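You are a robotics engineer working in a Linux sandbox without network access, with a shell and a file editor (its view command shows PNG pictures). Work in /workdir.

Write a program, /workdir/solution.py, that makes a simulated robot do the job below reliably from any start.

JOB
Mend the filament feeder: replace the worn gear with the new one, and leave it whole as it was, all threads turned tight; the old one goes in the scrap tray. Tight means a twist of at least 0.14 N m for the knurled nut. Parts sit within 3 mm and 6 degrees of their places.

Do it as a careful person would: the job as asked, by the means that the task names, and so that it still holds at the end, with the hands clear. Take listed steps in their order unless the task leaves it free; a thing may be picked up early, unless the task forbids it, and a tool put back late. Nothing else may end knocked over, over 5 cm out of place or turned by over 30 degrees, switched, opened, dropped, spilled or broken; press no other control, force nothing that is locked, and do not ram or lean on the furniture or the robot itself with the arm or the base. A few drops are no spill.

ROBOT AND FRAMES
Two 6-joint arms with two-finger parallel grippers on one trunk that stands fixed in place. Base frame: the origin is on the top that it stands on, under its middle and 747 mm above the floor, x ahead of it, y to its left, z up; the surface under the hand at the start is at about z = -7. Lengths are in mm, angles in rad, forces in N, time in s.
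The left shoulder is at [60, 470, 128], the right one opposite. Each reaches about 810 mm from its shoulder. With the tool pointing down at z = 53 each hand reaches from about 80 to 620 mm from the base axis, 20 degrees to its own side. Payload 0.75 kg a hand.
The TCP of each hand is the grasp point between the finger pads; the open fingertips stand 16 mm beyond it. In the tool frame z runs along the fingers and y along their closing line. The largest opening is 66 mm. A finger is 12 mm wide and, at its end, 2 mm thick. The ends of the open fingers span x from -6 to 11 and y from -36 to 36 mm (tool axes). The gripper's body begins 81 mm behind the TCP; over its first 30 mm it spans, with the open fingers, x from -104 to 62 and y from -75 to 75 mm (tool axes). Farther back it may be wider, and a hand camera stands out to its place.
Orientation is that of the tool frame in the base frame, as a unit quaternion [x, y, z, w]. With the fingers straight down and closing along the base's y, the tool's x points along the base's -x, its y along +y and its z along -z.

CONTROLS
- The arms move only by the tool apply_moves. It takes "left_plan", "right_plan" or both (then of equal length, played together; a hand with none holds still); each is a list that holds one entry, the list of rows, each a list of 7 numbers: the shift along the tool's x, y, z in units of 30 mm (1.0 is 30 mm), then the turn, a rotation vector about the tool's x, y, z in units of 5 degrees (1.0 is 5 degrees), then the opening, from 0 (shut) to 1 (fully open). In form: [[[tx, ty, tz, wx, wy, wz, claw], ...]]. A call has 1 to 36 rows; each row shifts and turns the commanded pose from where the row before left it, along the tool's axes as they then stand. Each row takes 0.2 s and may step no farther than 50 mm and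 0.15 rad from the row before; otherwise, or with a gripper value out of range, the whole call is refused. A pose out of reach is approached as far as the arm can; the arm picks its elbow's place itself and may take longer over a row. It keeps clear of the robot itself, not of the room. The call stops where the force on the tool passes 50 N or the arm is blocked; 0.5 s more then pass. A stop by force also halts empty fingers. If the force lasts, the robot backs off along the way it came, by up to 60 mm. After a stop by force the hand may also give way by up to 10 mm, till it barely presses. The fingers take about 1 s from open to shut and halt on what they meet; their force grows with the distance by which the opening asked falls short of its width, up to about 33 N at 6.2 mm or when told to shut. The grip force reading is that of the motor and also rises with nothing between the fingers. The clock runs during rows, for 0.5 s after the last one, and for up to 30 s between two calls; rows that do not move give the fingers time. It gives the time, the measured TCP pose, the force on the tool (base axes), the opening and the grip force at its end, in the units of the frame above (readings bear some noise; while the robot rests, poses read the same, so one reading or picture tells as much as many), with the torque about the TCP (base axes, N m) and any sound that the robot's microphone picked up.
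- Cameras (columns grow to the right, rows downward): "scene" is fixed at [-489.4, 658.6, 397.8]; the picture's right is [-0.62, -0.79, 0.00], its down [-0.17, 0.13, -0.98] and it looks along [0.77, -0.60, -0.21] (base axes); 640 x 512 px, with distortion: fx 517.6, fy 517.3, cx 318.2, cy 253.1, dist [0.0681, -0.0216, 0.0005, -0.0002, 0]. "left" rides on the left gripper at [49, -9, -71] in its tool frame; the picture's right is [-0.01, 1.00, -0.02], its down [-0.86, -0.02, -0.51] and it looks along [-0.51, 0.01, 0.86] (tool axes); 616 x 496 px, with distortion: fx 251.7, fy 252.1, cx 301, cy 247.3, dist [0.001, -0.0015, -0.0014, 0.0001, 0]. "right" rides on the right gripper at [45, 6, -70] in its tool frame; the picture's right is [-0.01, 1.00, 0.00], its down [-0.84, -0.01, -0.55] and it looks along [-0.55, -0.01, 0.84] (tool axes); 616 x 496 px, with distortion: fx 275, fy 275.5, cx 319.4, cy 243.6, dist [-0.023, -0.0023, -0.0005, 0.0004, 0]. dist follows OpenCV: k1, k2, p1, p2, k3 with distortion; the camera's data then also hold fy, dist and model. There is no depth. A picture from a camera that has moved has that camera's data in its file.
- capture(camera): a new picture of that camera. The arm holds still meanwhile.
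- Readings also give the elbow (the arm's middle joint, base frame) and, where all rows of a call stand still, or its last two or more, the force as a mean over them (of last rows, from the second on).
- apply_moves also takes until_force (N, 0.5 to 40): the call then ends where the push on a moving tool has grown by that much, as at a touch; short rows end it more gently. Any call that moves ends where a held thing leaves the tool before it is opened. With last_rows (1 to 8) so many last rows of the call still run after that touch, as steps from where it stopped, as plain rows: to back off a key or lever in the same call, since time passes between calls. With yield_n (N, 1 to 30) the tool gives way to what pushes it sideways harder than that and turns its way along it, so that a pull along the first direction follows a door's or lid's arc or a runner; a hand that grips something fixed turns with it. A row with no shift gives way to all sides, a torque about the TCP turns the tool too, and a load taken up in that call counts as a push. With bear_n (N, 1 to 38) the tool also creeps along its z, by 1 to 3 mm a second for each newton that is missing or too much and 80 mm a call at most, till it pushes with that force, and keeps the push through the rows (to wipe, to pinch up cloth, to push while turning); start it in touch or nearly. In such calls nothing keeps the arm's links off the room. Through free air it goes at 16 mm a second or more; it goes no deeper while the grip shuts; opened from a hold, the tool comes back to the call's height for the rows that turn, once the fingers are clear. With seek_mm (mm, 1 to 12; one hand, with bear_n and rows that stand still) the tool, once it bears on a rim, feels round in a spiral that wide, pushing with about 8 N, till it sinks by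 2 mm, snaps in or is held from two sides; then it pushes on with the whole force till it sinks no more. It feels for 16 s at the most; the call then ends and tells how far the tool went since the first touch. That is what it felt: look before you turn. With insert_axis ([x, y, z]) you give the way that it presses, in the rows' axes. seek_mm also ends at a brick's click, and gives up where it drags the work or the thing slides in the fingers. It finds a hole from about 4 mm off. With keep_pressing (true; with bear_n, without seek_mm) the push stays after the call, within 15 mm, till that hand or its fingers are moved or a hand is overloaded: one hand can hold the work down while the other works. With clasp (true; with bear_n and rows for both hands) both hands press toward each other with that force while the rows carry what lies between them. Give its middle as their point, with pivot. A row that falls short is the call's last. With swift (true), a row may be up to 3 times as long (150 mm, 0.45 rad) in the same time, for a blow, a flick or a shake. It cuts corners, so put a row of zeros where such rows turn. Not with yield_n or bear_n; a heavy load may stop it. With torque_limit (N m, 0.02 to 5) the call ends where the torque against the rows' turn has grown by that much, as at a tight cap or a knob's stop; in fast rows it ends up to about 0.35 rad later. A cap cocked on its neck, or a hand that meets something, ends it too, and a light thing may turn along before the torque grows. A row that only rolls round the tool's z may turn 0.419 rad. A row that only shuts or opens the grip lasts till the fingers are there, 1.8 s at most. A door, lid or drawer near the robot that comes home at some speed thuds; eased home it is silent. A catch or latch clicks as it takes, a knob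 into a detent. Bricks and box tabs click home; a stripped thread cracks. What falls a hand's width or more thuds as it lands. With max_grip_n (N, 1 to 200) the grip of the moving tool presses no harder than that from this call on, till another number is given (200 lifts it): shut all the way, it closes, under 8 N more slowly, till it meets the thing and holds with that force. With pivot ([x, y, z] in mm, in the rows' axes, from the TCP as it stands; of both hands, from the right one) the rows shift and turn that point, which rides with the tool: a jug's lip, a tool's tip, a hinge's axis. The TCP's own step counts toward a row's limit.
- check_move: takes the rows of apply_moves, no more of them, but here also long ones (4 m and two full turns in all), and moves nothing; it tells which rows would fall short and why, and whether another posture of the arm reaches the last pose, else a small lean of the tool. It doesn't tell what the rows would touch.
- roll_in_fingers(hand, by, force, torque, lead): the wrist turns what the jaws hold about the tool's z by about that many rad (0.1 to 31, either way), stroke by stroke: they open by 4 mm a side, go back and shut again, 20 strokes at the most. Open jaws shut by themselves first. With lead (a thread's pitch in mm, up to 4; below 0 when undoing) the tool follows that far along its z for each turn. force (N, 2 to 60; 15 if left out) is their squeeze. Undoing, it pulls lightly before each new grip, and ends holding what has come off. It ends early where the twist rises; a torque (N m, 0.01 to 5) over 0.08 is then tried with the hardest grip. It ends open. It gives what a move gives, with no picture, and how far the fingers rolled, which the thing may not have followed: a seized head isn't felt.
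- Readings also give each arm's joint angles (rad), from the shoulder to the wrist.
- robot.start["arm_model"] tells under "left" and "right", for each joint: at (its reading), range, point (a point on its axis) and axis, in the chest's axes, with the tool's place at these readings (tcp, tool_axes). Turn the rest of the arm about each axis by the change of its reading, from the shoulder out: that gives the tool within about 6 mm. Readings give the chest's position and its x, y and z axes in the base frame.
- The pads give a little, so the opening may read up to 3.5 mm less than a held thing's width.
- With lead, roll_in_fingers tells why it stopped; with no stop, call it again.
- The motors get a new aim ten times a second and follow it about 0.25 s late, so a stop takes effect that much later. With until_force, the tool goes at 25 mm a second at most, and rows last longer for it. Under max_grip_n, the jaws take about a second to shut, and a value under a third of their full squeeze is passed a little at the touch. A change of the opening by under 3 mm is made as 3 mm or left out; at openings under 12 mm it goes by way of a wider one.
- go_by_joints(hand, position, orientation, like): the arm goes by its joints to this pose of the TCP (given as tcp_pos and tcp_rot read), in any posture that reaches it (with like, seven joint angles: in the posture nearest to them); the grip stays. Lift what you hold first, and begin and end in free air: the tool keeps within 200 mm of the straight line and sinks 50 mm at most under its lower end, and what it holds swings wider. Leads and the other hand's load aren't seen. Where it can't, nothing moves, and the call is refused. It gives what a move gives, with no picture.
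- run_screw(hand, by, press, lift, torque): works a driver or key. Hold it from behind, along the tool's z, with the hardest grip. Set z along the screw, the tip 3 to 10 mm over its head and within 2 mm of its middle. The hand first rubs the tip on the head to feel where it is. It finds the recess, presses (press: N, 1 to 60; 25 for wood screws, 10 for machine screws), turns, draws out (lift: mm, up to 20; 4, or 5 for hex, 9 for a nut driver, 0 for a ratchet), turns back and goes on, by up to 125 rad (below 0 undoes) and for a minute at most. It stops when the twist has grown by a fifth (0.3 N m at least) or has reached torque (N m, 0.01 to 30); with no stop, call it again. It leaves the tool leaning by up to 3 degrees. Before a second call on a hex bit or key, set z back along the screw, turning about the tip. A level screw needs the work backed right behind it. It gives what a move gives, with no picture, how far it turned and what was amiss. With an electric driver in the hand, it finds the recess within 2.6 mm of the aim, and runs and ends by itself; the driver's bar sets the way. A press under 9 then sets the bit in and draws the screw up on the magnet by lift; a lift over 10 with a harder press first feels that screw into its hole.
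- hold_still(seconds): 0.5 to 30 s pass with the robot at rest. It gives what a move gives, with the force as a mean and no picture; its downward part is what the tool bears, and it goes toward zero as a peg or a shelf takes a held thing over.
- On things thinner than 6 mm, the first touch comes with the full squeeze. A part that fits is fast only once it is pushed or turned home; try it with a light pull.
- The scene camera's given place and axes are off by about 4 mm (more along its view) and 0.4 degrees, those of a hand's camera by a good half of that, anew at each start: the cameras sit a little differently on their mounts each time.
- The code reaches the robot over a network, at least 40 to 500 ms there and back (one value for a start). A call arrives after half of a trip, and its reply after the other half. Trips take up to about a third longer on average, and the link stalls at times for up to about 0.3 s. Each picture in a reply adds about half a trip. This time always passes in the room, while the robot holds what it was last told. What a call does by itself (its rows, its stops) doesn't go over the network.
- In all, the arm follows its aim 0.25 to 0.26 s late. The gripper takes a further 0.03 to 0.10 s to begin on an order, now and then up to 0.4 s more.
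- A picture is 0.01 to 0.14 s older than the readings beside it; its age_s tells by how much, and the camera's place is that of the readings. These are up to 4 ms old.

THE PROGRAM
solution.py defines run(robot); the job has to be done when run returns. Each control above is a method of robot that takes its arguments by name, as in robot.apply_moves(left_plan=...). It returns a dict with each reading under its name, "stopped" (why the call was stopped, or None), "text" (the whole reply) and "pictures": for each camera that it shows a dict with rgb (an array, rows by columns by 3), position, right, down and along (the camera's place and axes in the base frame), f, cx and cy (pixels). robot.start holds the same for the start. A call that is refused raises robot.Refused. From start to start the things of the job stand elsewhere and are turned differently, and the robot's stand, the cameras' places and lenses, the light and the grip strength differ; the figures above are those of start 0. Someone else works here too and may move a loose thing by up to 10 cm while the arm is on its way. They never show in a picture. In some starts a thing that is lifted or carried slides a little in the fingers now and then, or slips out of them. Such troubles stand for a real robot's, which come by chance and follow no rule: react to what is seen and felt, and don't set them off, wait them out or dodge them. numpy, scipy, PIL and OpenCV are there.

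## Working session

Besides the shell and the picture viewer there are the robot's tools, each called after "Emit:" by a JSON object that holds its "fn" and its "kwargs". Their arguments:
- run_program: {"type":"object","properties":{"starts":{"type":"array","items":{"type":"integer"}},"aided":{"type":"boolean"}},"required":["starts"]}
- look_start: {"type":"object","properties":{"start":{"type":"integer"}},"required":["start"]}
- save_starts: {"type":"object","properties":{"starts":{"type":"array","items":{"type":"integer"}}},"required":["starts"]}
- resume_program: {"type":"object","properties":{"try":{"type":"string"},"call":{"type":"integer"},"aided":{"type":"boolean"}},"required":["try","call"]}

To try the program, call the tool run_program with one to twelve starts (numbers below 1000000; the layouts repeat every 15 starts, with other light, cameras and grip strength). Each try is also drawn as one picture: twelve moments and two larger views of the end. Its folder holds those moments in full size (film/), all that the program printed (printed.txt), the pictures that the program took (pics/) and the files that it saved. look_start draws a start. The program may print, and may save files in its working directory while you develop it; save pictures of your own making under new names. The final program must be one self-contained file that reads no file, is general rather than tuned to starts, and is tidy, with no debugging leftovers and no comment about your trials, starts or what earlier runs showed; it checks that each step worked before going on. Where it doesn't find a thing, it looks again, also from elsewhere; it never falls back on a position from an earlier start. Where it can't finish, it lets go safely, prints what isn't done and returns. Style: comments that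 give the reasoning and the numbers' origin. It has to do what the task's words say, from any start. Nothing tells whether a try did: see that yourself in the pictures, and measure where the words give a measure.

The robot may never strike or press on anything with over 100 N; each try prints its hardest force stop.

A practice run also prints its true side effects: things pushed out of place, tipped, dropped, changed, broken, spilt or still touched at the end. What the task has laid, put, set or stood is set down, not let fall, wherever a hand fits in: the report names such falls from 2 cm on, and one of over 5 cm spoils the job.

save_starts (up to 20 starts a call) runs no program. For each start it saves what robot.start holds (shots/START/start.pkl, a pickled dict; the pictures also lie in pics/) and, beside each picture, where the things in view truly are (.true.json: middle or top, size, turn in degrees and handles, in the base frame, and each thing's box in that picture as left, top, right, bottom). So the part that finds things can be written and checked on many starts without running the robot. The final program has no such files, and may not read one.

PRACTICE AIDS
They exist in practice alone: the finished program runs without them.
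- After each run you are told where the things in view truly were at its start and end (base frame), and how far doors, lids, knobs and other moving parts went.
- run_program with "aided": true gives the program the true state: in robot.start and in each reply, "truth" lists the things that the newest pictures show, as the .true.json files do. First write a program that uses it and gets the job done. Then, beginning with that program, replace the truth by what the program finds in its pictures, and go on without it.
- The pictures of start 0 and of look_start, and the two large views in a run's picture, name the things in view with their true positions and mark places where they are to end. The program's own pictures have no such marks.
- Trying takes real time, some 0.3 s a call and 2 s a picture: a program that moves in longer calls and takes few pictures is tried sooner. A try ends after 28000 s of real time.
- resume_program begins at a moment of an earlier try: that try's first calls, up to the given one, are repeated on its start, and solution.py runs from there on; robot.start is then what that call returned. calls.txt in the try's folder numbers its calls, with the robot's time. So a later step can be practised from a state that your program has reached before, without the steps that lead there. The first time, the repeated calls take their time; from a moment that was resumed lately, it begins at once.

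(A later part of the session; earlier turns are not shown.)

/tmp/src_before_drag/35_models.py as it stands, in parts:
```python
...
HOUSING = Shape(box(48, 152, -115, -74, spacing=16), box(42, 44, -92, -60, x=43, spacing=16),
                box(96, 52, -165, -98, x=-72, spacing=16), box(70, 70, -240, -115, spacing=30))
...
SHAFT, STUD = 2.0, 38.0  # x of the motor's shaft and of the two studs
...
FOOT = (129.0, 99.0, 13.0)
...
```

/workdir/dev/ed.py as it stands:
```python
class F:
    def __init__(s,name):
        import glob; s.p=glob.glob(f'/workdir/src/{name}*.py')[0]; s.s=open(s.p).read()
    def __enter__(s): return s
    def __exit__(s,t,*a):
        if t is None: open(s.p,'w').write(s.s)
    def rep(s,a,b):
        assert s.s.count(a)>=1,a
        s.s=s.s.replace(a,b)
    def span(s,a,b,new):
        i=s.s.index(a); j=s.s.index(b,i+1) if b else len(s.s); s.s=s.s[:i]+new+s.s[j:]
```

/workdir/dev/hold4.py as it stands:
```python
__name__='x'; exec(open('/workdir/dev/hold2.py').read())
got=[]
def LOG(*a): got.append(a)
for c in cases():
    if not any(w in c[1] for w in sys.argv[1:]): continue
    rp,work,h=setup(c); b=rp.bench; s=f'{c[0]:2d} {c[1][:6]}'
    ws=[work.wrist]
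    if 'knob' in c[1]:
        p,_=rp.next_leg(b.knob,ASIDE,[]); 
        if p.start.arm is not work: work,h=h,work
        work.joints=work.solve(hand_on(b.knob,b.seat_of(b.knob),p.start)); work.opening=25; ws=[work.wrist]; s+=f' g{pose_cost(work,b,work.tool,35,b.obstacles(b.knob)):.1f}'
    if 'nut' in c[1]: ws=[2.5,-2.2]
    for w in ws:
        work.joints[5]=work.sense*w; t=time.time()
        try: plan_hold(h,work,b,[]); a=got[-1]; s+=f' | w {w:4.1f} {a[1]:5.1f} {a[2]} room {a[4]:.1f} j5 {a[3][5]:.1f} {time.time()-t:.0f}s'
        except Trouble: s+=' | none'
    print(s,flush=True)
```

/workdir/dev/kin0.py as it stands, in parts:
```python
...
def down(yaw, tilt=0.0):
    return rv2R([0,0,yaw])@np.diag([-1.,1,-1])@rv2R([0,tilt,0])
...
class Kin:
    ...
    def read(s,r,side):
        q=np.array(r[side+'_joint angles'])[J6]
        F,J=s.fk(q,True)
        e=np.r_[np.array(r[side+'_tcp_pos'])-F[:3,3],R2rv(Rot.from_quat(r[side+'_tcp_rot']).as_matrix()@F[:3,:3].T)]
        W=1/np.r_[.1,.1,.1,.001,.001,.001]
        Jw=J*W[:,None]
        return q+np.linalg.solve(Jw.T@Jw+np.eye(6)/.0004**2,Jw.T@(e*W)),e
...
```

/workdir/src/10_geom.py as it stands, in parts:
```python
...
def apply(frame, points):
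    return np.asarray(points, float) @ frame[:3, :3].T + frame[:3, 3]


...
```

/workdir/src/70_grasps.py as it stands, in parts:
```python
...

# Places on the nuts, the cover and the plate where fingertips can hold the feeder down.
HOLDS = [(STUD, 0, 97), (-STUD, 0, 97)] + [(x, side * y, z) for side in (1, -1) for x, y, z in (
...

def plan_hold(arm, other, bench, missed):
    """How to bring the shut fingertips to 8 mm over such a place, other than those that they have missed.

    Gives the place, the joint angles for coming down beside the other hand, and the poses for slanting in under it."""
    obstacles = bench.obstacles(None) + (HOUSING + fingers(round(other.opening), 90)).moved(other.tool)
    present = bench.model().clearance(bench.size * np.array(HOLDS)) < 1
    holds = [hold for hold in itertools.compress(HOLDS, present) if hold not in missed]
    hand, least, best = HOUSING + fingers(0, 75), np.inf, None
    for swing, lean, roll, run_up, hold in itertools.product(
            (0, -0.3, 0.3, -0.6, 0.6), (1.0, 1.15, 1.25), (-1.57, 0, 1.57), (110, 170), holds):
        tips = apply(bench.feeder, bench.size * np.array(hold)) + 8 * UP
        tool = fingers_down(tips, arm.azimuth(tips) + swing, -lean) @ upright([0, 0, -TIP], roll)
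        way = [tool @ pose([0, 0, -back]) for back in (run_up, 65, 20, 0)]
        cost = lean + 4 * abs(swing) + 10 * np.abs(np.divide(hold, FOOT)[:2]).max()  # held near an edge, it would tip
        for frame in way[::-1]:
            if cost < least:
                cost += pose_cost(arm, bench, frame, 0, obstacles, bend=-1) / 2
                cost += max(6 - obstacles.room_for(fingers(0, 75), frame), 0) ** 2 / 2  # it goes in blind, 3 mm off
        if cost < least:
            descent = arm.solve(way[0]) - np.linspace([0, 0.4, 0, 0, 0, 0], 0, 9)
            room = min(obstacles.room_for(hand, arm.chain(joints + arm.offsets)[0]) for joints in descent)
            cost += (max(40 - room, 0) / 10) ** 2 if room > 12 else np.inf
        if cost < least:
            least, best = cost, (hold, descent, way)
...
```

```bash
cd /workdir && cat > /tmp/e6.py <<'E'
exec(open('/workdir/dev/ed.py').read())
with F('70') as f:
    f.span('''# Places on the nuts, the cover and the plate''','''def plan_hold''','''# Places on the nuts, the plate and the foot where fingertips can hold the feeder down. The cover
# isn't among them: pressed on, it gives a little, and that falsifies the twist of a nut.
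HOLDS = [(STUD, 0, 97), (-STUD, 0, 97)] + [(x, side * y, z) for side in (1, -1) for x, y, z in (
    (22, 20, 54), (36, 20, 54), (-31, 20, 54), (-38, 20, 54), (48, 36, 13), (-48, 36, 13))]


''')
    f.rep("(1.0, 1.15, 1.25)","(0.85, 1.0, 1.15, 1.25)")
    f.rep("10 * np.abs(np.divide(hold, FOOT)[:2]).max()  # held near an edge, it would tip","40 * np.square(np.divide(hold, FOOT)[:2]).max()  # held at an edge, it may tip")
    f.rep("        for frame in way[::-1]:\n","        if apply(tool, HOUSING.corners)[:, 2].min() < bench.table + 14:\n            continue\n        for frame in way[::-1]:\n")
E
python /tmp/e6.py; export OMP_NUM_THREADS=1; (python dev/hold4.py knob second > /tmp/h1.txt 2>&1 &  python dev/hold4.py first > /tmp/h2.txt 2>&1; wait); cat /tmp/h1.txt /tmp/h2.txt | sed -E 's/ j5 [-0-9.]+//g'
```

```text
 0 knob a g1.1 | w  2.6   6.7 (-38, 20, 54) room 5.4 2s
 1 knob a g1.0 | w -2.5   5.6 (-38.0, 0, 97) room 5.9 2s
 2 knob a g0.7 | w  2.0   5.4 (-38.0, 0, 97) room 5.9 1s
 3 knob a g1.0 | w  2.4   6.4 (22, 20, 54) room 6.1 3s
 4 knob a g1.0 | w -2.5   6.4 (-38.0, 0, 97) room 5.8 2s
 5 knob a g1.1 | w -2.6   6.4 (38.0, 0, 97) room 5.8 2s
 6 knob a g1.1 | w  2.5   6.5 (-38.0, 0, 97) room 5.8 3s
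 7 knob a g0.8 | w -2.2   5.2 (22, 20, 54) room 5.4 1s
 8 knob a g1.3 | w  2.2   4.9 (22, 20, 54) room 6.1 1s
 9 knob a g0.6 | w  1.9   5.5 (-38.0, 0, 97) room 5.9 1s
10 knob a g1.0 | w  2.5   5.7 (-38.0, 0, 97) room 5.8 2s
11 knob a g1.1 | w -2.6   6.4 (38.0, 0, 97) room 5.8 2s
12 knob a g0.7 | w  2.0   5.5 (-38.0, 0, 97) room 5.8 2s
13 knob a g1.0 | w  2.4   6.4 (38.0, 0, 97) room 5.8 2s
14 knob a g1.0 | w -2.5   6.0 (-38.0, 0, 97) room 5.9 2s
 0 second | w  2.5   9.4 (-38, 20, 54) room 4.8 2s | w -2.2   8.7 (-31, 20, 54) room 5.6 2s
 1 second | w  2.5  12.0 (-38, 20, 54) room 3.6 2s | w -2.2  11.2 (-38, 20, 54) room 3.9 2s
 2 second | w  2.5   5.1 (22, -20, 54) room 5.6 1s | w -2.2   5.1 (22, -20, 54) room 5.6 1s
 3 second | w  2.5   5.8 (22, -20, 54) room 7.1 2s | w -2.2   5.8 (22, -20, 54) room 7.1 2s
 4 second | w  2.5  12.6 (-38, -20, 54) room 4.6 2s | w -2.2  13.2 (-38, -20, 54) room 4.6 2s
 5 second | w  2.5  16.0 (36, 20, 54) room 2.4 2s | w -2.2  16.0 (36, 20, 54) room 2.4 2s
 6 second | w  2.5   9.2 (-31, 20, 54) room 5.1 3s | w -2.2   8.2 (36, 20, 54) room 7.1 3s
 7 second | w  2.5   3.9 (22, 20, 54) room 5.4 1s | w -2.2   3.8 (22, 20, 54) room 5.4 1s
 8 second | w  2.5   4.5 (22, 20, 54) room 6.1 1s | w -2.2   4.4 (22, 20, 54) room 7.2 1s
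 9 second | w  2.5  10.9 (-38, 20, 54) room 4.7 2s | w -2.2  10.8 (-38, 20, 54) room 4.7 2s
10 second | w  2.5  14.9 (22, -20, 54) room 4.9 3s | w -2.2  14.9 (22, -20, 54) room 4.9 3s
11 second | w  2.5  16.0 (36, -20, 54) room 2.2 2s | w -2.2  16.0 (36, -20, 54) room 2.2 2s
12 second | w  2.5  10.4 (-31, -20, 54) room 5.4 2s | w -2.2   9.0 (-31, -20, 54) room 4.7 3s
13 second | w  2.5  20.4 (36, 20, 54) room 2.0 2s | w -2.2  20.4 (36, 20, 54) room 2.0 2s
14 second | w  2.5  10.7 (22, 20, 54) room 5.1 3s | w -2.2  10.7 (22, 20, 54) room 5.1 3s
 0 first  | w  2.5   6.7 (-38, 20, 54) room 5.4 3s | w -2.2   6.7 (-38, 20, 54) room 5.4 3s
 1 first  | w  2.5   5.5 (-38.0, 0, 97) room 5.9 1s | w -2.2   5.5 (-38.0, 0, 97) room 5.9 1s
 2 first  | w  2.5   5.4 (-38.0, 0, 97) room 5.9 1s | w -2.2   5.4 (-38.0, 0, 97) room 5.9 2s
 3 first  | w  2.5   6.4 (22, -20, 54) room 5.7 2s | w -2.2   5.8 (22, -20, 54) room 5.7 2s
 4 first  | w  2.5   6.3 (-38.0, 0, 97) room 5.9 2s | w -2.2   6.3 (-38.0, 0, 97) room 5.9 2s
 5 first  | w  2.5  28.4 (36, 20, 54) room 0.3 3s | w -2.2  17.9 (36, 20, 54) room 2.4 3s
 6 first  | w  2.5   5.6 (-38.0, 0, 97) room 5.9 2s | w -2.2   6.2 (-38.0, 0, 97) room 5.9 2s
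 7 first  | w  2.5   5.7 (22, 20, 54) room 5.7 2s | w -2.2   5.8 (22, 20, 54) room 5.7 2s
 8 first  | w  2.5   5.0 (22, 20, 54) room 6.1 1s | w -2.2   5.3 (22, 20, 54) room 6.1 1s
 9 first  | w  2.5   5.4 (-38.0, 0, 97) room 5.9 1s | w -2.2   5.4 (-38.0, 0, 97) room 5.9 1s
10 first  | w  2.5   5.7 (-38.0, 0, 97) room 5.8 2s | w -2.2   5.7 (-38.0, 0, 97) room 5.8 2s
11 first  | w  2.5  19.4 (36, -20, 54) room 2.2 3s | w -2.2  19.6 (36, 20, 54) room 2.5 3s
12 first  | w  2.5   5.4 (-38.0, 0, 97) room 6.0 2s | w -2.2   5.5 (-38.0, 0, 97) room 5.8 2s
13 first  | w  2.5  26.8 (36, 20, 54) room 0.3 3s | w -2.2  20.6 (36, 20, 54) room 2.0 2s
14 first  | w  2.5   5.9 (-38.0, 0, 97) room 5.9 2s | w -2.2   5.9 (-38.0, 0, 97) room 5.9 2s
```

```bash
cd /workdir && ls && ls runs | tail -5 && cat /tmp/e6.py && wc -l src/*
```

```text
dev
pics
runs
shots
solution.py
src
start0
039_start190
039_start191
039_start192
039_start193
039_start194
exec(open('/workdir/dev/ed.py').read())
with F('70') as f:
    f.span('''# Places on the nuts, the cover and the plate''','''def plan_hold''','''# Places on the nuts, the plate and the foot where fingertips can hold the feeder down. The cover
# isn't among them: pressed on, it gives a little, and that falsifies the twist of a nut.
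HOLDS = [(STUD, 0, 97), (-STUD, 0, 97)] + [(x, side * y, z) for side in (1, -1) for x, y, z in (
    (22, 20, 54), (36, 20, 54), (-31, 20, 54), (-38, 20, 54), (48, 36, 13), (-48, 36, 13))]


''')
    f.rep("(1.0, 1.15, 1.25)","(0.85, 1.0, 1.15, 1.25)")
    f.rep("10 * np.abs(np.divide(hold, FOOT)[:2]).max()  # held near an edge, it would tip","40 * np.square(np.divide(hold, FOOT)[:2]).max()  # held at an edge, it may tip")
    f.rep("        for frame in way[::-1]:\n","        if apply(tool, HOUSING.corners)[:, 2].min() < bench.table + 14:\n            continue\n        for frame in way[::-1]:\n")
    89 src/10_geom.py
   103 src/20_shapes.py
   176 src/30_vision.py
    70 src/35_models.py
   341 src/40_arm.py
    30 src/45_calibration.py
   331 src/50_bench.py
    87 src/60_survey.py
   160 src/70_grasps.py
   585 src/80_job.py
  1972 total
```

```bash
cd /workdir && cat src/70*
```

```text
# ---------------------------------------------------------------------------
# Grasps: which hand carries a part, and how it is turned at either end of the way.
# ---------------------------------------------------------------------------

PINCH = pose([2, 0, TIP - 4])  # the middle of the pads' ends
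PITCHES = np.arange(-5, 6) * 0.13
TURNS = np.arange(24) * np.pi / 12
# turn: the hand's yaw, from the part's own. gap: how much wider than the part the fingers open.
Grasp = collections.namedtuple("Grasp", "arm pitch turn gap")
Plan = collections.namedtuple("Plan", "cost start target end")


def hand_on(part, frame, grasp):
    """The tool's pose on the part. A leaning pad's corner dips, so the hand stays higher for it."""
    height = part.hold + 4 * np.cos(grasp.pitch) + 6 * abs(np.sin(grasp.pitch))
    pinch = pose([0, 0, TIP - 4]) if part.kind is NUT and not part.tilt else PINCH  # on the wrist's axis, to be turned
    return fingers_down(frame[:3, 3] + height * UP, yaw_of(frame) + grasp.turn, grasp.pitch) @ inverse(pinch)


def span(part, grasp):
    """The part's width between the fingers."""
    return np.ptp(part.shape.corners @ heading(grasp.turn + np.pi / 2))


def pose_cost(arm, bench, tool, opening, obstacles, lift=0.0, bend=1):
    """How awkward a pose is, for the arm's reach and for the room round the hand; infinite if it can't be had.

    bend is the way that the wrist has to be bent: a straight one is hard to steer."""
    stretch = max(arm.stretch(tool), arm.stretch(shifted(tool, lift * UP)))
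    twist = wrap(yaw_of(tool) - arm.azimuth(tool[:3, 3]))
    if not 170 < stretch < REACH - 4 or abs(twist) > 2.6:
        return np.inf
    housing = apply(tool, HOUSING.points)
    housing_room = min(obstacles.room_for(HOUSING, tool), housing[:, 2].min() - bench.table + 5)
    finger_room = obstacles.room_for(fingers(round(opening), 75), tool)
    joints = arm.solve(tool) if housing_room > 3 and finger_room > -1 else None
    if joints is None or bend * joints[4] < 0.25 or abs(joints[5]) > 2.7:
        return np.inf
    return ((max(stretch - 540, 0) / 25) ** 2 + (twist / 2.5) ** 2 + (bench.into_unknown(housing).max() / 30) ** 2
            + (max(25 - housing_room, 0) / 8) ** 2 + max(3.5 - finger_room, 0) ** 2 / 2)


def grasps_at(arms, bench, part, frame, pitches, lift=15):
    """The costs of all ways to hold the part at this place and to lift it straight."""
    obstacles, costs = bench.obstacles(part), {}
    for grasp in itertools.starmap(Grasp, itertools.product(arms, pitches, TURNS, [8])):
        tool, width = hand_on(part, frame, grasp), span(part, grasp)
        cost = pose_cost(grasp.arm, bench, tool, min(width + 8, FULL_OPENING), obstacles, lift)
        if np.isfinite(cost):
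            roomy = obstacles.room_for(fingers(round(width + 18), 75), tool) > 3
            costs[grasp._replace(gap=18) if roomy else grasp] = cost + 8 * abs(grasp.pitch)
    return costs


def standing_costs(arms, bench, part, frame):
    """What it would cost to stand the part up from its side here, for each of the turns that its top may point to."""
    costs = np.full(len(TURNS), 60.0)
    for grasp, cost in grasps_at(arms, bench, part, frame, (np.pi / 4, -np.pi / 4)).items():
        way = np.cos(TURNS - grasp.turn - np.pi * (grasp.pitch < 0)).argmax()
        costs[way] = min(costs[way], cost)
    return np.max([np.roll(costs, by) for by in (-1, 0, 1)], 0)  # it may swivel a little when it is let go


def plan_carry(arms, bench, part, failed, targets, to_seat=False, tipping=False):
    """The best grasp where the part is, target, and grasp there; None if no one hand can do it.

    The hand keeps its lean unless it is to tip the part. The cover and the knob go back on the feeder turned as
    they came off, and a nut is turned on its stud by an upright hand. Grasps like those that failed cost more."""

    def holds(grasp):
        if not part.has_heading(part.tilt):
            return True
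        if tipping:  # the hand leans toward the end that is to be on top
            return np.sign(grasp.pitch) * np.cos(grasp.turn) > 0.99
        return abs(np.sin(grasp.turn * (1 + (part.tilt == 90)))) < 0.01  # by its sides, or by upright faces

    seated, tipped_by = part.pose is None, min(part.tilt, 90) * tipping
    if tipping:
        pitches = np.radians([tipped_by, -tipped_by]) / 2
    else:
        pitches = (0,) if part.kind is NUT and (seated or to_seat) else PITCHES
    starts = grasps_at(arms, bench, part, bench.place_of(part), pitches, 15 + part.travel * seated)
    if seated and part.kind is KNOB:  # turned toward the other arm, the hand's bracket would keep that from helping
        for start in starts:
            helper = start.arm.shoulder * [1, -1, 0] - bench.feeder[:3, 3]
            starts[start] += 4 * heading(yaw_of(bench.feeder) + start.turn) @ unit(helper)
    plans = []
    for target, extra in targets:
        if any(plan.cost < extra for plan in plans):
            continue
        ends = grasps_at(arms, bench, part, target, pitches, 15 + part.travel * to_seat)
        left_lying = part.tilt - tipped_by in (45, 90)
        afterwards = standing_costs(arms, bench, part, target) if left_lying else np.zeros(len(TURNS))
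        for start, end in itertools.product(filter(holds, starts), ends):
            if start.arm is not end.arm or end.pitch != (-start.pitch if tipping else start.pitch):
                continue
            if to_seat and part.kind in (COVER, KNOB) and start.turn != end.turn:
                continue
            cost = starts[start] + ends[end] + extra
            cost += 2 * sum(other.arm is start.arm and np.cos(other.turn - start.turn) > 0.8 for other in failed)
            top_toward = end.turn - (np.pi * (start.pitch < 0) if tipping else start.turn)
            cost += afterwards[np.cos(TURNS - top_toward).argmax()]
            plans.append(Plan(cost, start, target, end))
    LOG_PLAN(part, plans)
    return min(plans, key=lambda plan: plan.cost, default=None)


def plan_looks(arms, bench, place, distance, part):
    """Up to three poses of one hand that point at a place from this distance, each turned well away from the others."""
    obstacles, looks, chosen = bench.obstacles(part), [], []
    for arm, yaw, pitch in itertools.product(arms, np.arange(18) * np.pi / 9, (0.5, 0.15, -0.25, -0.6)):
        tool = fingers_down(place, yaw, pitch) @ pose([0, 0, -distance])
        cost = pose_cost(arm, bench, tool, FULL_OPENING, obstacles) + 4 * abs(pitch - 0.15) + arm.parked
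        hand = apply(tool, (HOUSING + fingers(FULL_OPENING, 75)).corners)
        if (bench.through_unknown(hand[hand[:, 2] < bench.table + LEAFLET + 15]) < 90).all():  # its face slopes away
            looks.append((cost + max(150 - norm(apply(tool, [0, 0, -100])[:2] - POLE), 0) / 10, arm, yaw, tool))
    for cost, arm, yaw, tool in sorted(looks, key=lambda look: look[0]):
        if np.isfinite(cost) and all(arm is first and np.cos(yaw - yaw_of(other)) < 0.3 for first, other in chosen):
            chosen.append((arm, tool))
    return chosen[:3]


# Places on the nuts, the plate and the foot where fingertips can hold the feeder down. The cover
# isn't among them: pressed on, it gives a little, and that falsifies the twist of a nut.
HOLDS = [(STUD, 0, 97), (-STUD, 0, 97)] + [(x, side * y, z) for side in (1, -1) for x, y, z in (
    (22, 20, 54), (36, 20, 54), (-31, 20, 54), (-38, 20, 54), (48, 36, 13), (-48, 36, 13))]


def plan_hold(arm, other, bench, missed):
    """How to bring the shut fingertips to 8 mm over such a place, other than those that they have missed.

    Gives the place, the joint angles for coming down beside the other hand, and the poses for slanting in under it."""
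    obstacles = bench.obstacles(None) + (HOUSING + fingers(round(other.opening), 90)).moved(other.tool)
    present = bench.model().clearance(bench.size * np.array(HOLDS)) < 1
    holds = [hold for hold in itertools.compress(HOLDS, present) if hold not in missed]
    hand, least, best = HOUSING + fingers(0, 75), np.inf, None
    for swing, lean, roll, run_up, hold in itertools.product(
            (0, -0.3, 0.3, -0.6, 0.6), (0.85, 1.0, 1.15, 1.25), (-1.57, 0, 1.57), (110, 170), holds):
        tips = apply(bench.feeder, bench.size * np.array(hold)) + 8 * UP
        tool = fingers_down(tips, arm.azimuth(tips) + swing, -lean) @ upright([0, 0, -TIP], roll)
        way = [tool @ pose([0, 0, -back]) for back in (run_up, 65, 20, 0)]
        cost = lean + 4 * abs(swing) + 40 * np.square(np.divide(hold, FOOT)[:2]).max()  # held at an edge, it may tip
        if apply(tool, HOUSING.corners)[:, 2].min() < bench.table + 14:
            continue
        for frame in way[::-1]:
            if cost < least:
                cost += pose_cost(arm, bench, frame, 0, obstacles, bend=-1) / 2
                cost += max(6 - obstacles.room_for(fingers(0, 75), frame), 0) ** 2 / 2  # it goes in blind, 3 mm off
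        if cost < least:
            descent = arm.solve(way[0]) - np.linspace([0, 0.4, 0, 0, 0, 0], 0, 9)
            room = min(obstacles.room_for(hand, arm.chain(joints + arm.offsets)[0]) for joints in descent)
            cost += (max(40 - room, 0) / 10) ** 2 if room > 12 else np.inf
        if cost < least:
            least, best = cost, (hold, descent, way)
    if best is None:
        raise Trouble("there is no room to hold the feeder down")
    LOG('  hold', least, best[0], arm.solve(best[2][-1]), min(obstacles.room_for(fingers(0, 75), frame) for frame in best[2]))
    return best
```

```bash
cd /workdir && sed -n 1,330p src/80*
```

```text
# ---------------------------------------------------------------------------
# The repair.
# ---------------------------------------------------------------------------

SEAT, SCRAP, ASIDE = "on the feeder", "in the scrap tray", "aside"
STROKE = 2.7  # the wrist turns this far either way; its stops are at 3.05
TIGHT = 0.14  # N m, as the job asks
TWIST_ERROR = 0.02  # of a mean of three readings, once the wrist's friction is taken off


class Repair:
    def __init__(self, robot):
        self.arms = [Arm(robot, side) for side in ("left", "right")]
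        self.bench = Bench()
        self.grip = None  # the held part's pose in the tool frame

    def steps(self):
        """The steps in the order of the feeder's leaflet."""
        bench, step = self.bench, functools.partial
        yield "find the feeder, the trays and the new gear", self.survey
        yield "pull the knob off", step(self.carry, bench.knob, ASIDE)
        for nut in bench.nuts:
            yield f"undo the {nut.name}", step(self.carry, nut, ASIDE)
        yield "lift the cover off", step(self.carry, bench.cover, ASIDE)
        yield "put the worn gear in the scrap tray", step(self.carry, bench.worn, SCRAP)
        yield "fit the new gear", step(self.carry, bench.new, SEAT)
        yield "put the cover back", step(self.carry, bench.cover, SEAT)
        for nut in bench.nuts:
            yield f"screw the {nut.name} on tight", step(self.fasten, nut)
        yield "press the knob back on", self.fit_knob
        yield "check the work", self.check

    def survey(self):
        try:
            self.arms = survey(self.arms, self.bench)
        except Trouble:  # something may have been moved meanwhile
            self.arms = survey(self.arms, self.bench)
        self.hunt(self.bench.new)

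    def check(self):
        bench = self.bench
        unseen = [bench.cover, *bench.nuts, bench.knob]  # the cover hides the gear
        for view in self.looks_at(bench.feeder[:3, 3], 170, None):
            if bench.refit(view):
                unseen = [part for part in unseen if bench.height_on_peg(view, part) is None]
            if not unseen:
                break
        if not self.is_in_scrap_tray(bench.worn):
            self.hunt(bench.worn)
            self.carry(bench.worn, SCRAP)
        if unseen:
            raise Trouble(f"the {unseen[0].name} is not seen on the feeder")

    @property
    def arm_at_work(self):
        return next(arm for arm in self.arms if not arm.parked)

    def other(self, arm):
        return self.arms[self.arms[0] is arm]

    def travel(self, arm, goal):
        """Go up, across above the feeder's height, and down to the goal; tells whether the hand got there."""
        park(self.other(arm))
        clear = self.bench.table + 101 * self.bench.size + TIP + 27  # a held gear hangs 12 mm below the fingertips
        for _ in range(3):
            miss = gap(arm.tool, goal)
            if norm(miss[:2]) > 8 or norm(miss[3:]) > 0.1:
                if arm.tool[2, 3] < clear - 5:
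                    arm.rise(clear - arm.tool[2, 3], stride=12.0)
                above = shifted(goal, UP * max(clear - goal[2, 3], 0))
                if not arm.move(above, stride=16.0 if arm.held_width else 30.0):
                    continue
            return arm.lower(goal) < 8
        return False

    def let_go(self, arm):
        """Open the fingers, once whatever they hold rests on something."""
        if arm.held_width:
            arm.lower(shifted(arm.tool, (self.bench.table + TIP - arm.tool[2, 3]) * UP))
            arm.relax()
        if arm.claw == 0 and not arm.parked:
            arm.set_claw(arm.opening + 12)

    # Finding parts.

    def find(self, view, part, sure=False):
        """The part's pose as this view shows it, or None. If sure, other views have just shown it there."""
        bench = self.bench
        if part.pose is not None:
            return part.pose if bench.locate(view, part, 12) or sure else None
        bench.refit(view)
        height = bench.height_on_peg(view, part)
        return shifted(bench.seat_of(part), (height or 0) * UP) if height is not None or sure else None

    def looks_at(self, place, distance, part):
        for arm, tool in plan_looks(self.arms, self.bench, place, distance, part):
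            arm.claw = FULL_OPENING
            self.travel(arm, tool)
            yield arm.look()

    def follow_feeder(self, part):
        """Find the feeder afresh from high up, since it may have been moved."""
        for view in self.looks_at(self.bench.feeder[:3, 3], 220, part):
            if self.bench.refit_either_way(view, part, reach=110):
                return

    def is_there(self, part):
        """Look closely, from several sides, whether the part is where it is thought to be."""
        bench = self.bench
        if part.pose is not None:
            return bench.identify(list(self.looks_at(part.pose[:3, 3], 70, part)), part)
        self.follow_feeder(part)
        return any(bench.refit_either_way(view, part) and bench.height_on_peg(view, part) is not None
                   for view in self.looks_at(bench.seat_of(part)[:3, 3], 70, part))

    def hunt(self, part):
        """Find a part that was moved or has fallen. Looks from high up give guesses, and close ones check them."""
        bench = self.bench
        last, rejected = bench.place_of(part)[:3, 3], []
        LOG('HUNT', part.name, last)
        part.pose = upright(last)
        areas = [(last, 120), (last, 200)]  # things are moved by up to 100 mm
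        if part.kind is not COVER:  # a fallen part may roll anywhere
            areas += [((300, 250), 250), ((300, -250), 250), ((0, 250), 200), ((0, -250), 200)]
        for middle, reach in areas:
            for view in self.looks_at([*middle[:2], bench.table], 130 + reach / 2, part):
                place = bench.guess_place(view, part, middle, reach, rejected)
                if place is not None:
                    part.pose = upright(place)
                    if self.is_there(part):
                        return
                    rejected.append(place)
        raise Trouble(f"the {part.name} is nowhere to be seen")

    def is_in_scrap_tray(self, part):
        """Find the tray afresh from high up, and the part in it."""
        bench = self.bench
        for view in self.looks_at(bench.scrap_tray.frame[:3, 3], 200, part):
            if bench.refit_scrap_tray(view) and bench.locate(view, part, 8):
                return bench.scrap_tray.depth(part.pose[:3, 3]) > 8
        return False

    # Moving parts.

    def carry(self, part, where):
        """Take a part somewhere, starting afresh whenever it isn't where it was, or slips."""
        bench, failed, sure = self.bench, [], False
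        for _ in range(14):
            LOG('=== carry', part.name, where, part.tilt)
            plan, leg = self.next_leg(part, where, failed)
            try:
                if part.kind is COVER and part.pose is not None and (plan is None or len(failed) > 1):
                    self.drag_clear(part)
                    failed.clear()
                elif plan is None:
                    break
                elif not (self.take(part, plan.start, sure) and self.deliver(part, plan, leg)):
                    failed.append(plan.start)
                elif leg is where:
                    return
                else:
                    continue
            except Slip:
                self.note_slip(part, plan.start.arm)
            sure = self.is_there(part)
            if not sure:
                self.hunt(part)
            if where is ASIDE and bench.place_of(part)[2, 3] < bench.table + 8:
                return
        raise Trouble(f"the {part.name} could not be put {where}")

    def next_leg(self, part, where, failed):
        """A plan and where it leads. A part may first have to be stood up, or set down for the other hand."""
        bench = self.bench
        plan_for = functools.partial(plan_carry, self.arms, bench, part, failed)
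        if where is SCRAP:
            plan = plan_for(bench.scrap_spots())
        elif where is SEAT and not part.tilt:
            plan = plan_for([(bench.seat_of(part), 0)], to_seat=True)
        else:
            tipping = part.tilt > 0 and (where is SEAT or part.kind is COVER)
            plan, where = plan_for(bench.free_spots(part, self.arms), tipping=tipping), ASIDE
        if plan is None:
            plan, where = plan_for(bench.free_spots(part, self.arms, shared=not part.tilt)), ASIDE
        return plan, where

    def drag_clear(self, cover):
        """With the shut fingertips on its top, slide a fallen cover away from what keeps the fingers from its side."""
        bench, obstacles = self.bench, self.bench.obstacles(cover)
        way = max((35 * heading(yaw) for yaw in TURNS),
                  key=lambda way: obstacles.room_for(cover.shape, shifted(cover.pose, way)))
        between_holes = apply(cover.pose @ cover.rests[cover.tilt], [[x, 0, cover.height] for x in (-17, 21)])
        tools = [fingers_down(*choice) @ inverse(pose(TIP_MIDDLE))
                 for choice in itertools.product(between_holes, TURNS, PITCHES)]
        cost, arm, tool = min(((pose_cost(arm, bench, tool, 0, obstacles, 30) + 10 * tool[2, 2], arm, tool)
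                               for arm in self.arms for tool in tools), key=lambda choice: choice[0])
        LOG('DRAG', cost, arm.side, way)
        if not np.isfinite(cost):
            raise Trouble("no hand can get at the cover")
        arm.claw = 0
        if self.travel(arm, shifted(tool, 15 * UP)):
            arm.lower(shifted(tool, -8 * UP), force=7.0)
            lead = arm.lead_for(unit(way) * 3 - 7 * UP)
            arm.aim_at(*(joints + lead for joints in arm.plan([shifted(arm.tool, way)], 3.0)))
            arm.rise(25)
            cover.pose = shifted(cover.pose, 0.8 * way)

    def note_slip(self, part, arm):
        """The first guess is that it fell straight down, be that onto its peg or onto the table."""
        LOG('SLIP', part.name, arm.tool[:3, 3])
        place = (arm.tool @ self.grip)[:2, 3]
        over_peg = norm(place - self.bench.seat_of(part)[:2, 3]) < 25
        part.pose, part.tilt = None if over_peg else upright([*place, self.bench.table]), 0
        arm.set_claw(part.width + 8)  # the fingers may have shut on the peg

    def deliver(self, part, plan, where):
        if plan.end.pitch != plan.start.pitch:  # describe it as it will stand once the hand leans the other way
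            tool, tilt = plan.start.arm.tool, max(part.tilt - 90, 0)
            frame = upright((tool @ self.grip)[:3, 3], yaw_of(tool) + np.pi * (plan.start.pitch < 0))
            self.grip, part.tilt = inverse(tool) @ frame @ part.rests[part.tilt] @ inverse(part.rests[tilt]), tilt
        return self.put_on(part, plan.end) if where is SEAT else self.put_down(part, plan, where)

    def take(self, part, grasp, sure):
        """Grip a part and lift it clear; tells whether it was there to be gripped."""
        arm, seated, width = grasp.arm, part.pose is None, span(part, grasp)
        arm.claw = min(width + (8 if seated else grasp.gap), FULL_OPENING)
        hover = UP * max(22, seated * (part.travel + 5))
        if not self.travel(arm, shifted(hand_on(part, self.bench.place_of(part), grasp), hover)):
            return False
        frame = self.find(arm.look(), part, sure)
        if frame is None:
            return False
        goal = hand_on(part, frame, grasp)
        if norm(arm.miss(goal)[:2]) > 2:
            arm.settle(shifted(goal, UP * (arm.tool[2, 3] - goal[2, 3] - 2)), within=1.0, height=3.0)
        frame = self.find(arm.look(), part, sure) if arm.lower(goal) < 4 else None
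        if frame is None:
            LOG('  not lowered, or not seen', arm.miss(goal)[:3])
            return False
        arm.settle(hand_on(part, frame, grasp), within=0.5 if seated else 1.0)
        if seated and part.kind is NUT:
            self.unscrew(arm, part)
        elif not self.close_on(arm, frame, width):
            arm.set_claw(max(width, arm.opening) + 8)
            return False
        elif seated:
            self.pull_off(arm, part)
        if seated:
            part.pose = frame
            arm.rise(part.travel, stride=4.0)
        return True

    def close_on(self, arm, frame, width):
        gripped = arm.grip(width)
        self.grip = inverse(arm.tool) @ frame
        self.grip[1, 3] = 0  # the fingers centre it
        LOG('  grip', gripped, arm.opening, self.grip[:3, 3])
        return gripped

    def see_grip(self, arm, view, part):
        """Measure how the part sits in the fingers, where it may have slid or swung."""
        pinch = arm.tool @ PINCH
        starts = [arm.tool @ self.grip, search(view, part.shape, arm.tool @ self.grip, 8)[0]]
        best = 0.31
        for start, tilt in itertools.product(starts, (0.01, 0.2)):
            held, spread = inverse(pinch) @ start, [3, 1, 2, 0.01, tilt, 0.02]
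            step, support = fit(lambda x: [(view, part.shape, pinch @ nudge(x) @ held)], spread, NEAR * 2)
            if support > best + 0.04:  # a freer fit has to be clearly better
                best, self.grip = support, PINCH @ nudge(step) @ held
                LOG('  in hand', part.name, tilt, support, step * [1, 1, 1, 57, 57, 57], self.grip[:3, 3])

    def draw(self, arm, part, forces=(5, 8)):
        """Pull on a gripped part with each force in turn; tells whether it came loose.

        If it stays fast, or the feeder comes along, the hand goes back."""
        start, feeder, risen = arm.tool, self.bench.feeder, 0.0
        far = 8  # lifted this far by one stud, the feeder tips and its middle rises 5 mm; pictures tell that to 1.5 mm
        for force in forces:
            for extra in range(6):  # the joints' friction may let a loose part rise by just a millimetre at a time
                arm.press((force + extra) * UP, start)
                gained, risen = arm.tool[2, 3] - start[2, 3] - risen, arm.tool[2, 3] - start[2, 3]
                LOG('    pull', force + extra, arm.tool[:3, 3] - start[:3, 3], arm.force)
                if gained < 0.4 or risen >= far or -arm.force[2] > force + 3:
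                    break
            if risen >= far:
                break
        LOG('  draw', part.name, risen, arm.force, arm.heard)
        if risen >= far:
            view = arm.look().without(part.shape, arm.tool @ self.grip)
            if self.bench.refit(view, part) and self.bench.table < feeder[2, 3] + 2.5:
                LOG('  along', self.bench.table - feeder[2, 3], arm.force)
                return True
            LOG('  CAME along', self.bench.table - feeder[2, 3], arm.force)
            self.bench.feeder = feeder
        if risen > 1:
            arm.move(start, stride=1.5, exact=True, blockable=True)
        arm.relax()
        return False

    def pull_off(self, arm, part):
        """A push fit can hold up to 20 N, more than the feeder's 12 N weight; the other hand then holds that down."""
        if self.draw(arm, part, (5, 8, 10, 11)):
            return
        for load in (15, 25):
            with self.holding_down(self.other(arm), load):
                if self.draw(arm, part, range(13, 37, 3)):
                    return
        raise Trouble(f"the {part.name} does not come off")

    @contextlib.contextmanager
    def holding_down(self, arm, load=15):
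        """For the time being, this hand presses the feeder on the table with so many newtons."""
        at_rest, missed = arm.joints, []
        arm.set_claw(0)
        for _ in range(3):
            hold, descent, (far, _, near, above) = plan_hold(arm, self.other(arm), self.bench, missed)
            arm.swing_to(descent[0])
            swung = np.abs(arm.joints - descent[0]).max() < 0.05
            came_down = swung and arm.aim_at(*np.linspace(descent[0], descent[-1], 17)[1:])
            try:
                if came_down and self.bear_down(arm, near, above, load):
                    yield
                    return
            finally:
                if came_down:
                    arm.press(0 * UP)
                    arm.rise(max(arm.miss(above)[2], 0), stride=3.0)  # out the way that it came, or it may catch
                    arm.move(far, stride=10.0, exact=True)
                arm.aim_at(*np.linspace(arm.joints, descent[0], 7)[1:])
                arm.swing_to(at_rest)
```

```bash
cd /workdir && sed -n 330,600p src/80*
```

```text
                arm.swing_to(at_rest)
                park(arm)
            missed.append(hold)
            self.bench.refit(self.other(arm).look())
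        raise Trouble("the feeder could not be held down")

    def bear_down(self, arm, near, above, load):
        """Slant in and press on what lies 8 mm lower; tells whether the fingertips stay on that.

        The soft arm is a spring that would shoot them down if they slid off, so they are watched as the load grows."""
        if not (arm.move(near, stride=10.0, exact=True) and arm.move(above, stride=3.0, exact=True)):
            return False
        arm.move(shifted(above, -11 * UP), stride=2.0, exact=True, blockable=True)
        for force in range(5, load + 1, 5):
            arm.press(-force * UP, above)
            LOG('    bear', force, arm.miss(above)[:3], arm.force)
            if arm.miss(above)[2] > 15 or norm(arm.miss(above)[:2]) > 5:
                LOG('  hold MISSED', arm.miss(above)[:3])
                return False
        LOG('  holding', apply(inverse(self.bench.feeder), (arm.tool @ TIPS)[:3, 3]), arm.force)
        return True

    def put_down(self, part, plan, where):
        """Set the held part down as planned, or else on a free spot; tells whether it is seen where it is wanted."""
        bench, arm, target = self.bench, plan.end.arm, plan.target
        if where is SCRAP:  # the tray may have been moved
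            spot = inverse(bench.scrap_tray.frame) @ target
            self.travel(arm, shifted(hand_on(part, target, plan.end), 130 * UP))
            target = bench.scrap_tray.frame @ spot if bench.refit_scrap_tray(arm.look()) else None
        if target is None or not self.set_down(part, target, plan.end):
            self.set_aside(part, plan.end)
        return bench.locate(arm.look(), part, 8) and (where is ASIDE or self.is_in_scrap_tray(part))

    def set_down(self, part, target, grasp):
        """Lower the held part by touch, and let go only if it stops at the expected height; tells whether it did."""
        arm = grasp.arm
        if self.travel(arm, shifted(hand_on(part, target, grasp), 25 * UP)):
            self.see_grip(arm, arm.look(), part)
            goal = upright(target[:3, 3], yaw_of(arm.tool @ self.grip)) @ inverse(self.grip)
            height = arm.lower(shifted(goal, -12 * UP), force=7.0) - 12
            LOG('  set down', height, arm.force)
            if height < 5:
                arm.relax()
                held = arm.tool @ self.grip
                part.pose = upright(held[:3, 3], yaw_of(held))
                arm.set_claw(arm.opening + grasp.gap)
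                arm.rise(22)
                return True
        self.bench.avoid(target)
        return False

    def set_aside(self, part, grasp):
        for _ in range(4):
            ends = [(cost + extra, target, end) for target, extra in self.bench.free_spots(part, [grasp.arm])
                    for end, cost in grasps_at([grasp.arm], self.bench, part, target, [grasp.pitch]).items()]
            if ends and self.set_down(part, *min(ends, key=lambda end: end[0])[1:]):
                return
        raise Trouble(f"there is no room to set the {part.name} down")

    def put_on(self, part, grasp):
        """Put the held part on its peg; tells whether it is seen to sit there. Failing that, it is set down again."""
        arm, bench = grasp.arm, self.bench
        if part.kind is NUT:  # the wrist is wound back for a whole stroke
            grasp = grasp._replace(turn=arm.azimuth(bench.seat_of(part)[:3, 3]) + 2.5 - yaw_of(bench.feeder))
        for _ in range(4):
            goal = self.line_up(part, grasp)
            if goal is None:
                break
            if self.slide_on(arm, part, goal):
                if part.kind is NUT:  # a first stroke starts it on its thread
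                    arm.press(-2 * UP)
                    arm.roll_to(STROKE)
                arm.relax()
                arm.set_claw(part.width + 8)
                part.pose = None
                arm.rise(max(20, part.travel))
                frame = self.find(arm.look(), part)
                return frame is not None and frame[2, 3] < bench.seat_of(part)[2, 3] + part.kind.proud + 2
            arm.rise(part.travel + 12 - self.height_held(arm, part), stride=3.0)
        self.set_aside(part, grasp)
        self.follow_feeder(part)
        return False

    def line_up(self, part, grasp):
        """Bring the held part above its peg. Gives the tool's pose that seats it; None if it needs a new grip."""
        arm, bench = grasp.arm, self.bench
        for height in (14, 100, 14):  # from higher up, a feeder that was moved comes into view again
            self.travel(arm, shifted(hand_on(part, bench.seat_of(part), grasp), (part.travel + height) * UP))
            view = arm.look()
            self.see_grip(arm, view, part)
            held = arm.tool @ self.grip
            if bench.refit(view.without(part.shape, held), reach=height + 10) and height < 20:
                goal = upright(bench.seat_of(part)[:3, 3], yaw_of(bench.feeder if part.kind in (COVER, KNOB) else held))
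                goal = goal @ inverse(self.grip)
                lean = norm(gap(arm.tool, goal)[3:5])
                # A nut turns about the wrist's axis, so it has to be gripped on that axis.
                askew = lean > 0.07 or abs(self.grip[0, 3]) > 2 if part.kind is NUT else lean > 0.25
                return None if askew else goal
        return None

    def height_held(self, arm, part):
        return (arm.tool @ self.grip)[2, 3] - self.bench.seat_of(part)[2, 3]

    def slide_on(self, arm, part, goal):
        """Lower the held part over its peg; tells whether it went down."""
        arm.heard, depth = "", min(part.travel - part.kind.proud + 0.3, 7)
        arm.move(shifted(goal, (part.travel + 7) * UP), shifted(goal, (part.travel + 2) * UP), stride=1.5, exact=True)
        arm.settle(shifted(goal, (part.travel + 2) * UP), within=0.4)
        arm.rise(part.travel - depth - self.height_held(arm, part), stride=1.5, blockable=True)
        LOG('  touch', self.height_held(arm, part) - part.travel, arm.miss(goal)[:3] @ self.bench.feeder[:3, :3], arm.force)
        # The holes leave about 0.6 mm of play, which is about what the pictures tell.
        if self.height_held(arm, part) > part.travel - depth / 2 + 0.5 and not arm.seek(goal):
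            return False
        if part.kind is NUT:  # it comes to rest on its thread
            return True
        arm.lower(shifted(arm.tool, -(self.height_held(arm, part) + 8) * UP))
        LOG('  down', self.height_held(arm, part), arm.force)
        return self.height_held(arm, part) < part.kind.proud + 3

    def fit_knob(self):
        """Pressed in a grip, the knob would slide between the pads, so the shut fingertips push on its top."""
        knob = self.bench.knob
        for _ in range(3):
            self.carry(knob, SEAT)
            arm = self.arm_at_work
            top = apply(self.bench.seat_of(knob), knob.height * UP)
            on_top = shifted(arm.tool, top - apply(arm.tool, TIP_MIDDLE))
            arm.set_claw(0)
            arm.move(shifted(on_top, 4 * UP), stride=1.5, exact=True)
            arm.settle(shifted(on_top, 4 * UP), within=1.0, height=2.0)
            arm.lower(shifted(on_top, -2 * UP))
            for force in range(10, 46, 5):  # push fits take up to 28 N
                if not arm.heard_snap:
                    arm.press(-force * UP, on_top)
                    LOG('  press', force, arm.miss(on_top)[:3], arm.force, arm.heard)
            arm.press(0 * UP)
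            arm.rise(25)
            if arm.heard_snap:
                return
        raise Trouble("the knob does not snap home")

    # Turning the nuts. Their thread is 4 mm long, and a stroke takes 0.7 mm of that.

    def regrip_nut(self, arm, nut, wrist):
        """Open, wind the wrist round, and grip the nut dead centre: off centre, a turn drags the feeder about.

        Gives the nut's height above its seat, or NaN if the picture doesn't tell."""
        bench = self.bench
        for _ in range(3):
            arm.set_claw(nut.width + 11)
            arm.relax()
            arm.roll_to(wrist)
            view = arm.look()
            bench.refit(view.without(nut.shape, shifted(bench.seat_of(nut), 2 * UP)), nut)
            height = bench.height_on_peg(view, nut)
            frame = shifted(bench.seat_of(nut), UP * (2 if height is None else height))
            goal = fingers_down(frame[:3, 3] + (TIP + nut.hold) * UP, yaw_of(arm.tool))
            arm.settle(goal)
            if self.close_on(arm, frame, nut.width) and abs(arm.miss(goal)[2]) < 4.5:
                return np.nan if height is None else height
        arm.set_claw(nut.width + 11)
        raise Slip

    def feeder_turn(self, arm, nut, before):
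        """How far the feeder has turned along with the nut; the pictures tell that to about 0.005 rad."""
        self.bench.refit(arm.look().without(nut.shape, arm.tool @ self.grip), nut)
        return abs(gap(before, self.bench.feeder)[5])

    def unscrew(self, arm, nut):
        """The first bit is turned slowly and checked, since a tight nut can take the whole feeder round with it."""
        for stroke in range(14):
            height = self.regrip_nut(arm, nut, STROKE)
            if stroke == 0:
                arm.roll_to(STROKE - 0.2, stride=0.05)
                if self.feeder_turn(arm, nut, self.bench.feeder) > 0.05:
                    with self.holding_down(self.other(arm)):
                        arm.roll_to(STROKE - 0.6, stride=0.05)
            arm.roll_to(-STROKE)
            if not height < 2.7 and self.draw(arm, nut):
                return
        raise Trouble(f"the {nut.name} does not come off")

    def fasten(self, nut):
        for _ in range(3):
            self.carry(nut, SEAT)
            place = self.bench.seat_of(nut)[:3, 3] + (TIP + nut.hold + 4) * UP
            arm = self.arm_at_work
            arm.claw = nut.width + 11
            self.travel(arm, fingers_down(place, yaw_of(arm.tool)))
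            try:
                tight = self.screw_down(arm, nut)
            except Slip:
                tight = False
            arm.set_claw(nut.width + 11)
            arm.rise(25)
            if self.find(arm.look(), nut) is not None and tight:
                return
        raise Trouble(f"the {nut.name} does not get tight")

    def screw_down(self, arm, nut):
        """Tells whether the nut got tight on its seat.

        A stop comes 0.25 s late and a light feeder turns along at 0.15 N m, so the last strokes are slow and stop
        early. That can happen by chance, too, so the nut is down only if the next stroke stops at once."""
        friction = np.mean([arm.inch_round() for _ in range(7)][1:])  # with open fingers
        margin, feeder = 3 * TWIST_ERROR, self.bench.feeder
        for _ in range(20):
            height = self.regrip_nut(arm, nut, -STROKE)
            if abs(gap(feeder, self.bench.feeder)[5]) > 0.22:
                raise Trouble(f"the feeder turns along with the {nut.name}")
            stride, limit = (0.41, 0.12) if height > 1.9 else (0.12, 0.05)
            with contextlib.suppress(Slip):  # the fingers may work their way off it
                arm.roll_to(STROKE, stride=stride, torque_limit=limit)
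                LOG('  stroke', height, arm.wrist, arm.twist)
                twist = self.tighten(arm, nut, friction) if arm.wrist < 0.8 - STROKE else 0
                if twist > TIGHT + margin:
                    return not height > 1.9
                if twist > TIGHT:  # pads that grip badly allow no more; each time that it is reached leaves less doubt
                    margin -= TWIST_ERROR
        return False

    def tighten(self, arm, nut, friction):
        """Turn on in small steps, to well over the twist asked for; gives the twist that was reached."""
        twists, reached, feeder, helped = [], 0.0, self.bench.feeder, False
        with contextlib.ExitStack() as stack:
            while reached < TIGHT + 6 * TWIST_ERROR and len(twists) < 30:
                twists.append(arm.inch_round() - friction)
                reached = max(reached, sum(twists[-3:]) / 3)
                turned = self.feeder_turn(arm, nut, feeder) if len(twists) % 2 else 0
                if turned > 0.1 or turned > 0.025 and reached > TIGHT + 3 * TWIST_ERROR:
                    break
                if turned > 0.025 and not helped:
                    with contextlib.suppress(Trouble):  # the twist may yet be reached without it
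                        stack.enter_context(self.holding_down(self.other(arm)))
                    helped = True
        LOG('  tighten', friction, reached, arm.wrist, np.array(twists))
        return reached


def run(robot):
    robot = BEGIN(robot)
    repair = Repair(robot)
    steps = list(repair.steps())
    try:
        while steps:
            steps[0][1]()
            steps.pop(0)
            CHECKPOINT(repair, len(steps))
    except (Trouble, robot.Refused) as trouble:
        LOG('TROUBLE', traceback.format_exc())
        print(f"Stopped: {trouble}. Not done: {'; '.join(name for name, _ in steps)}.")
    for arm in repair.arms:
        with contextlib.suppress(Trouble, Slip, robot.Refused):
            repair.let_go(arm)
        with contextlib.suppress(Trouble, robot.Refused):
            park(arm)
```

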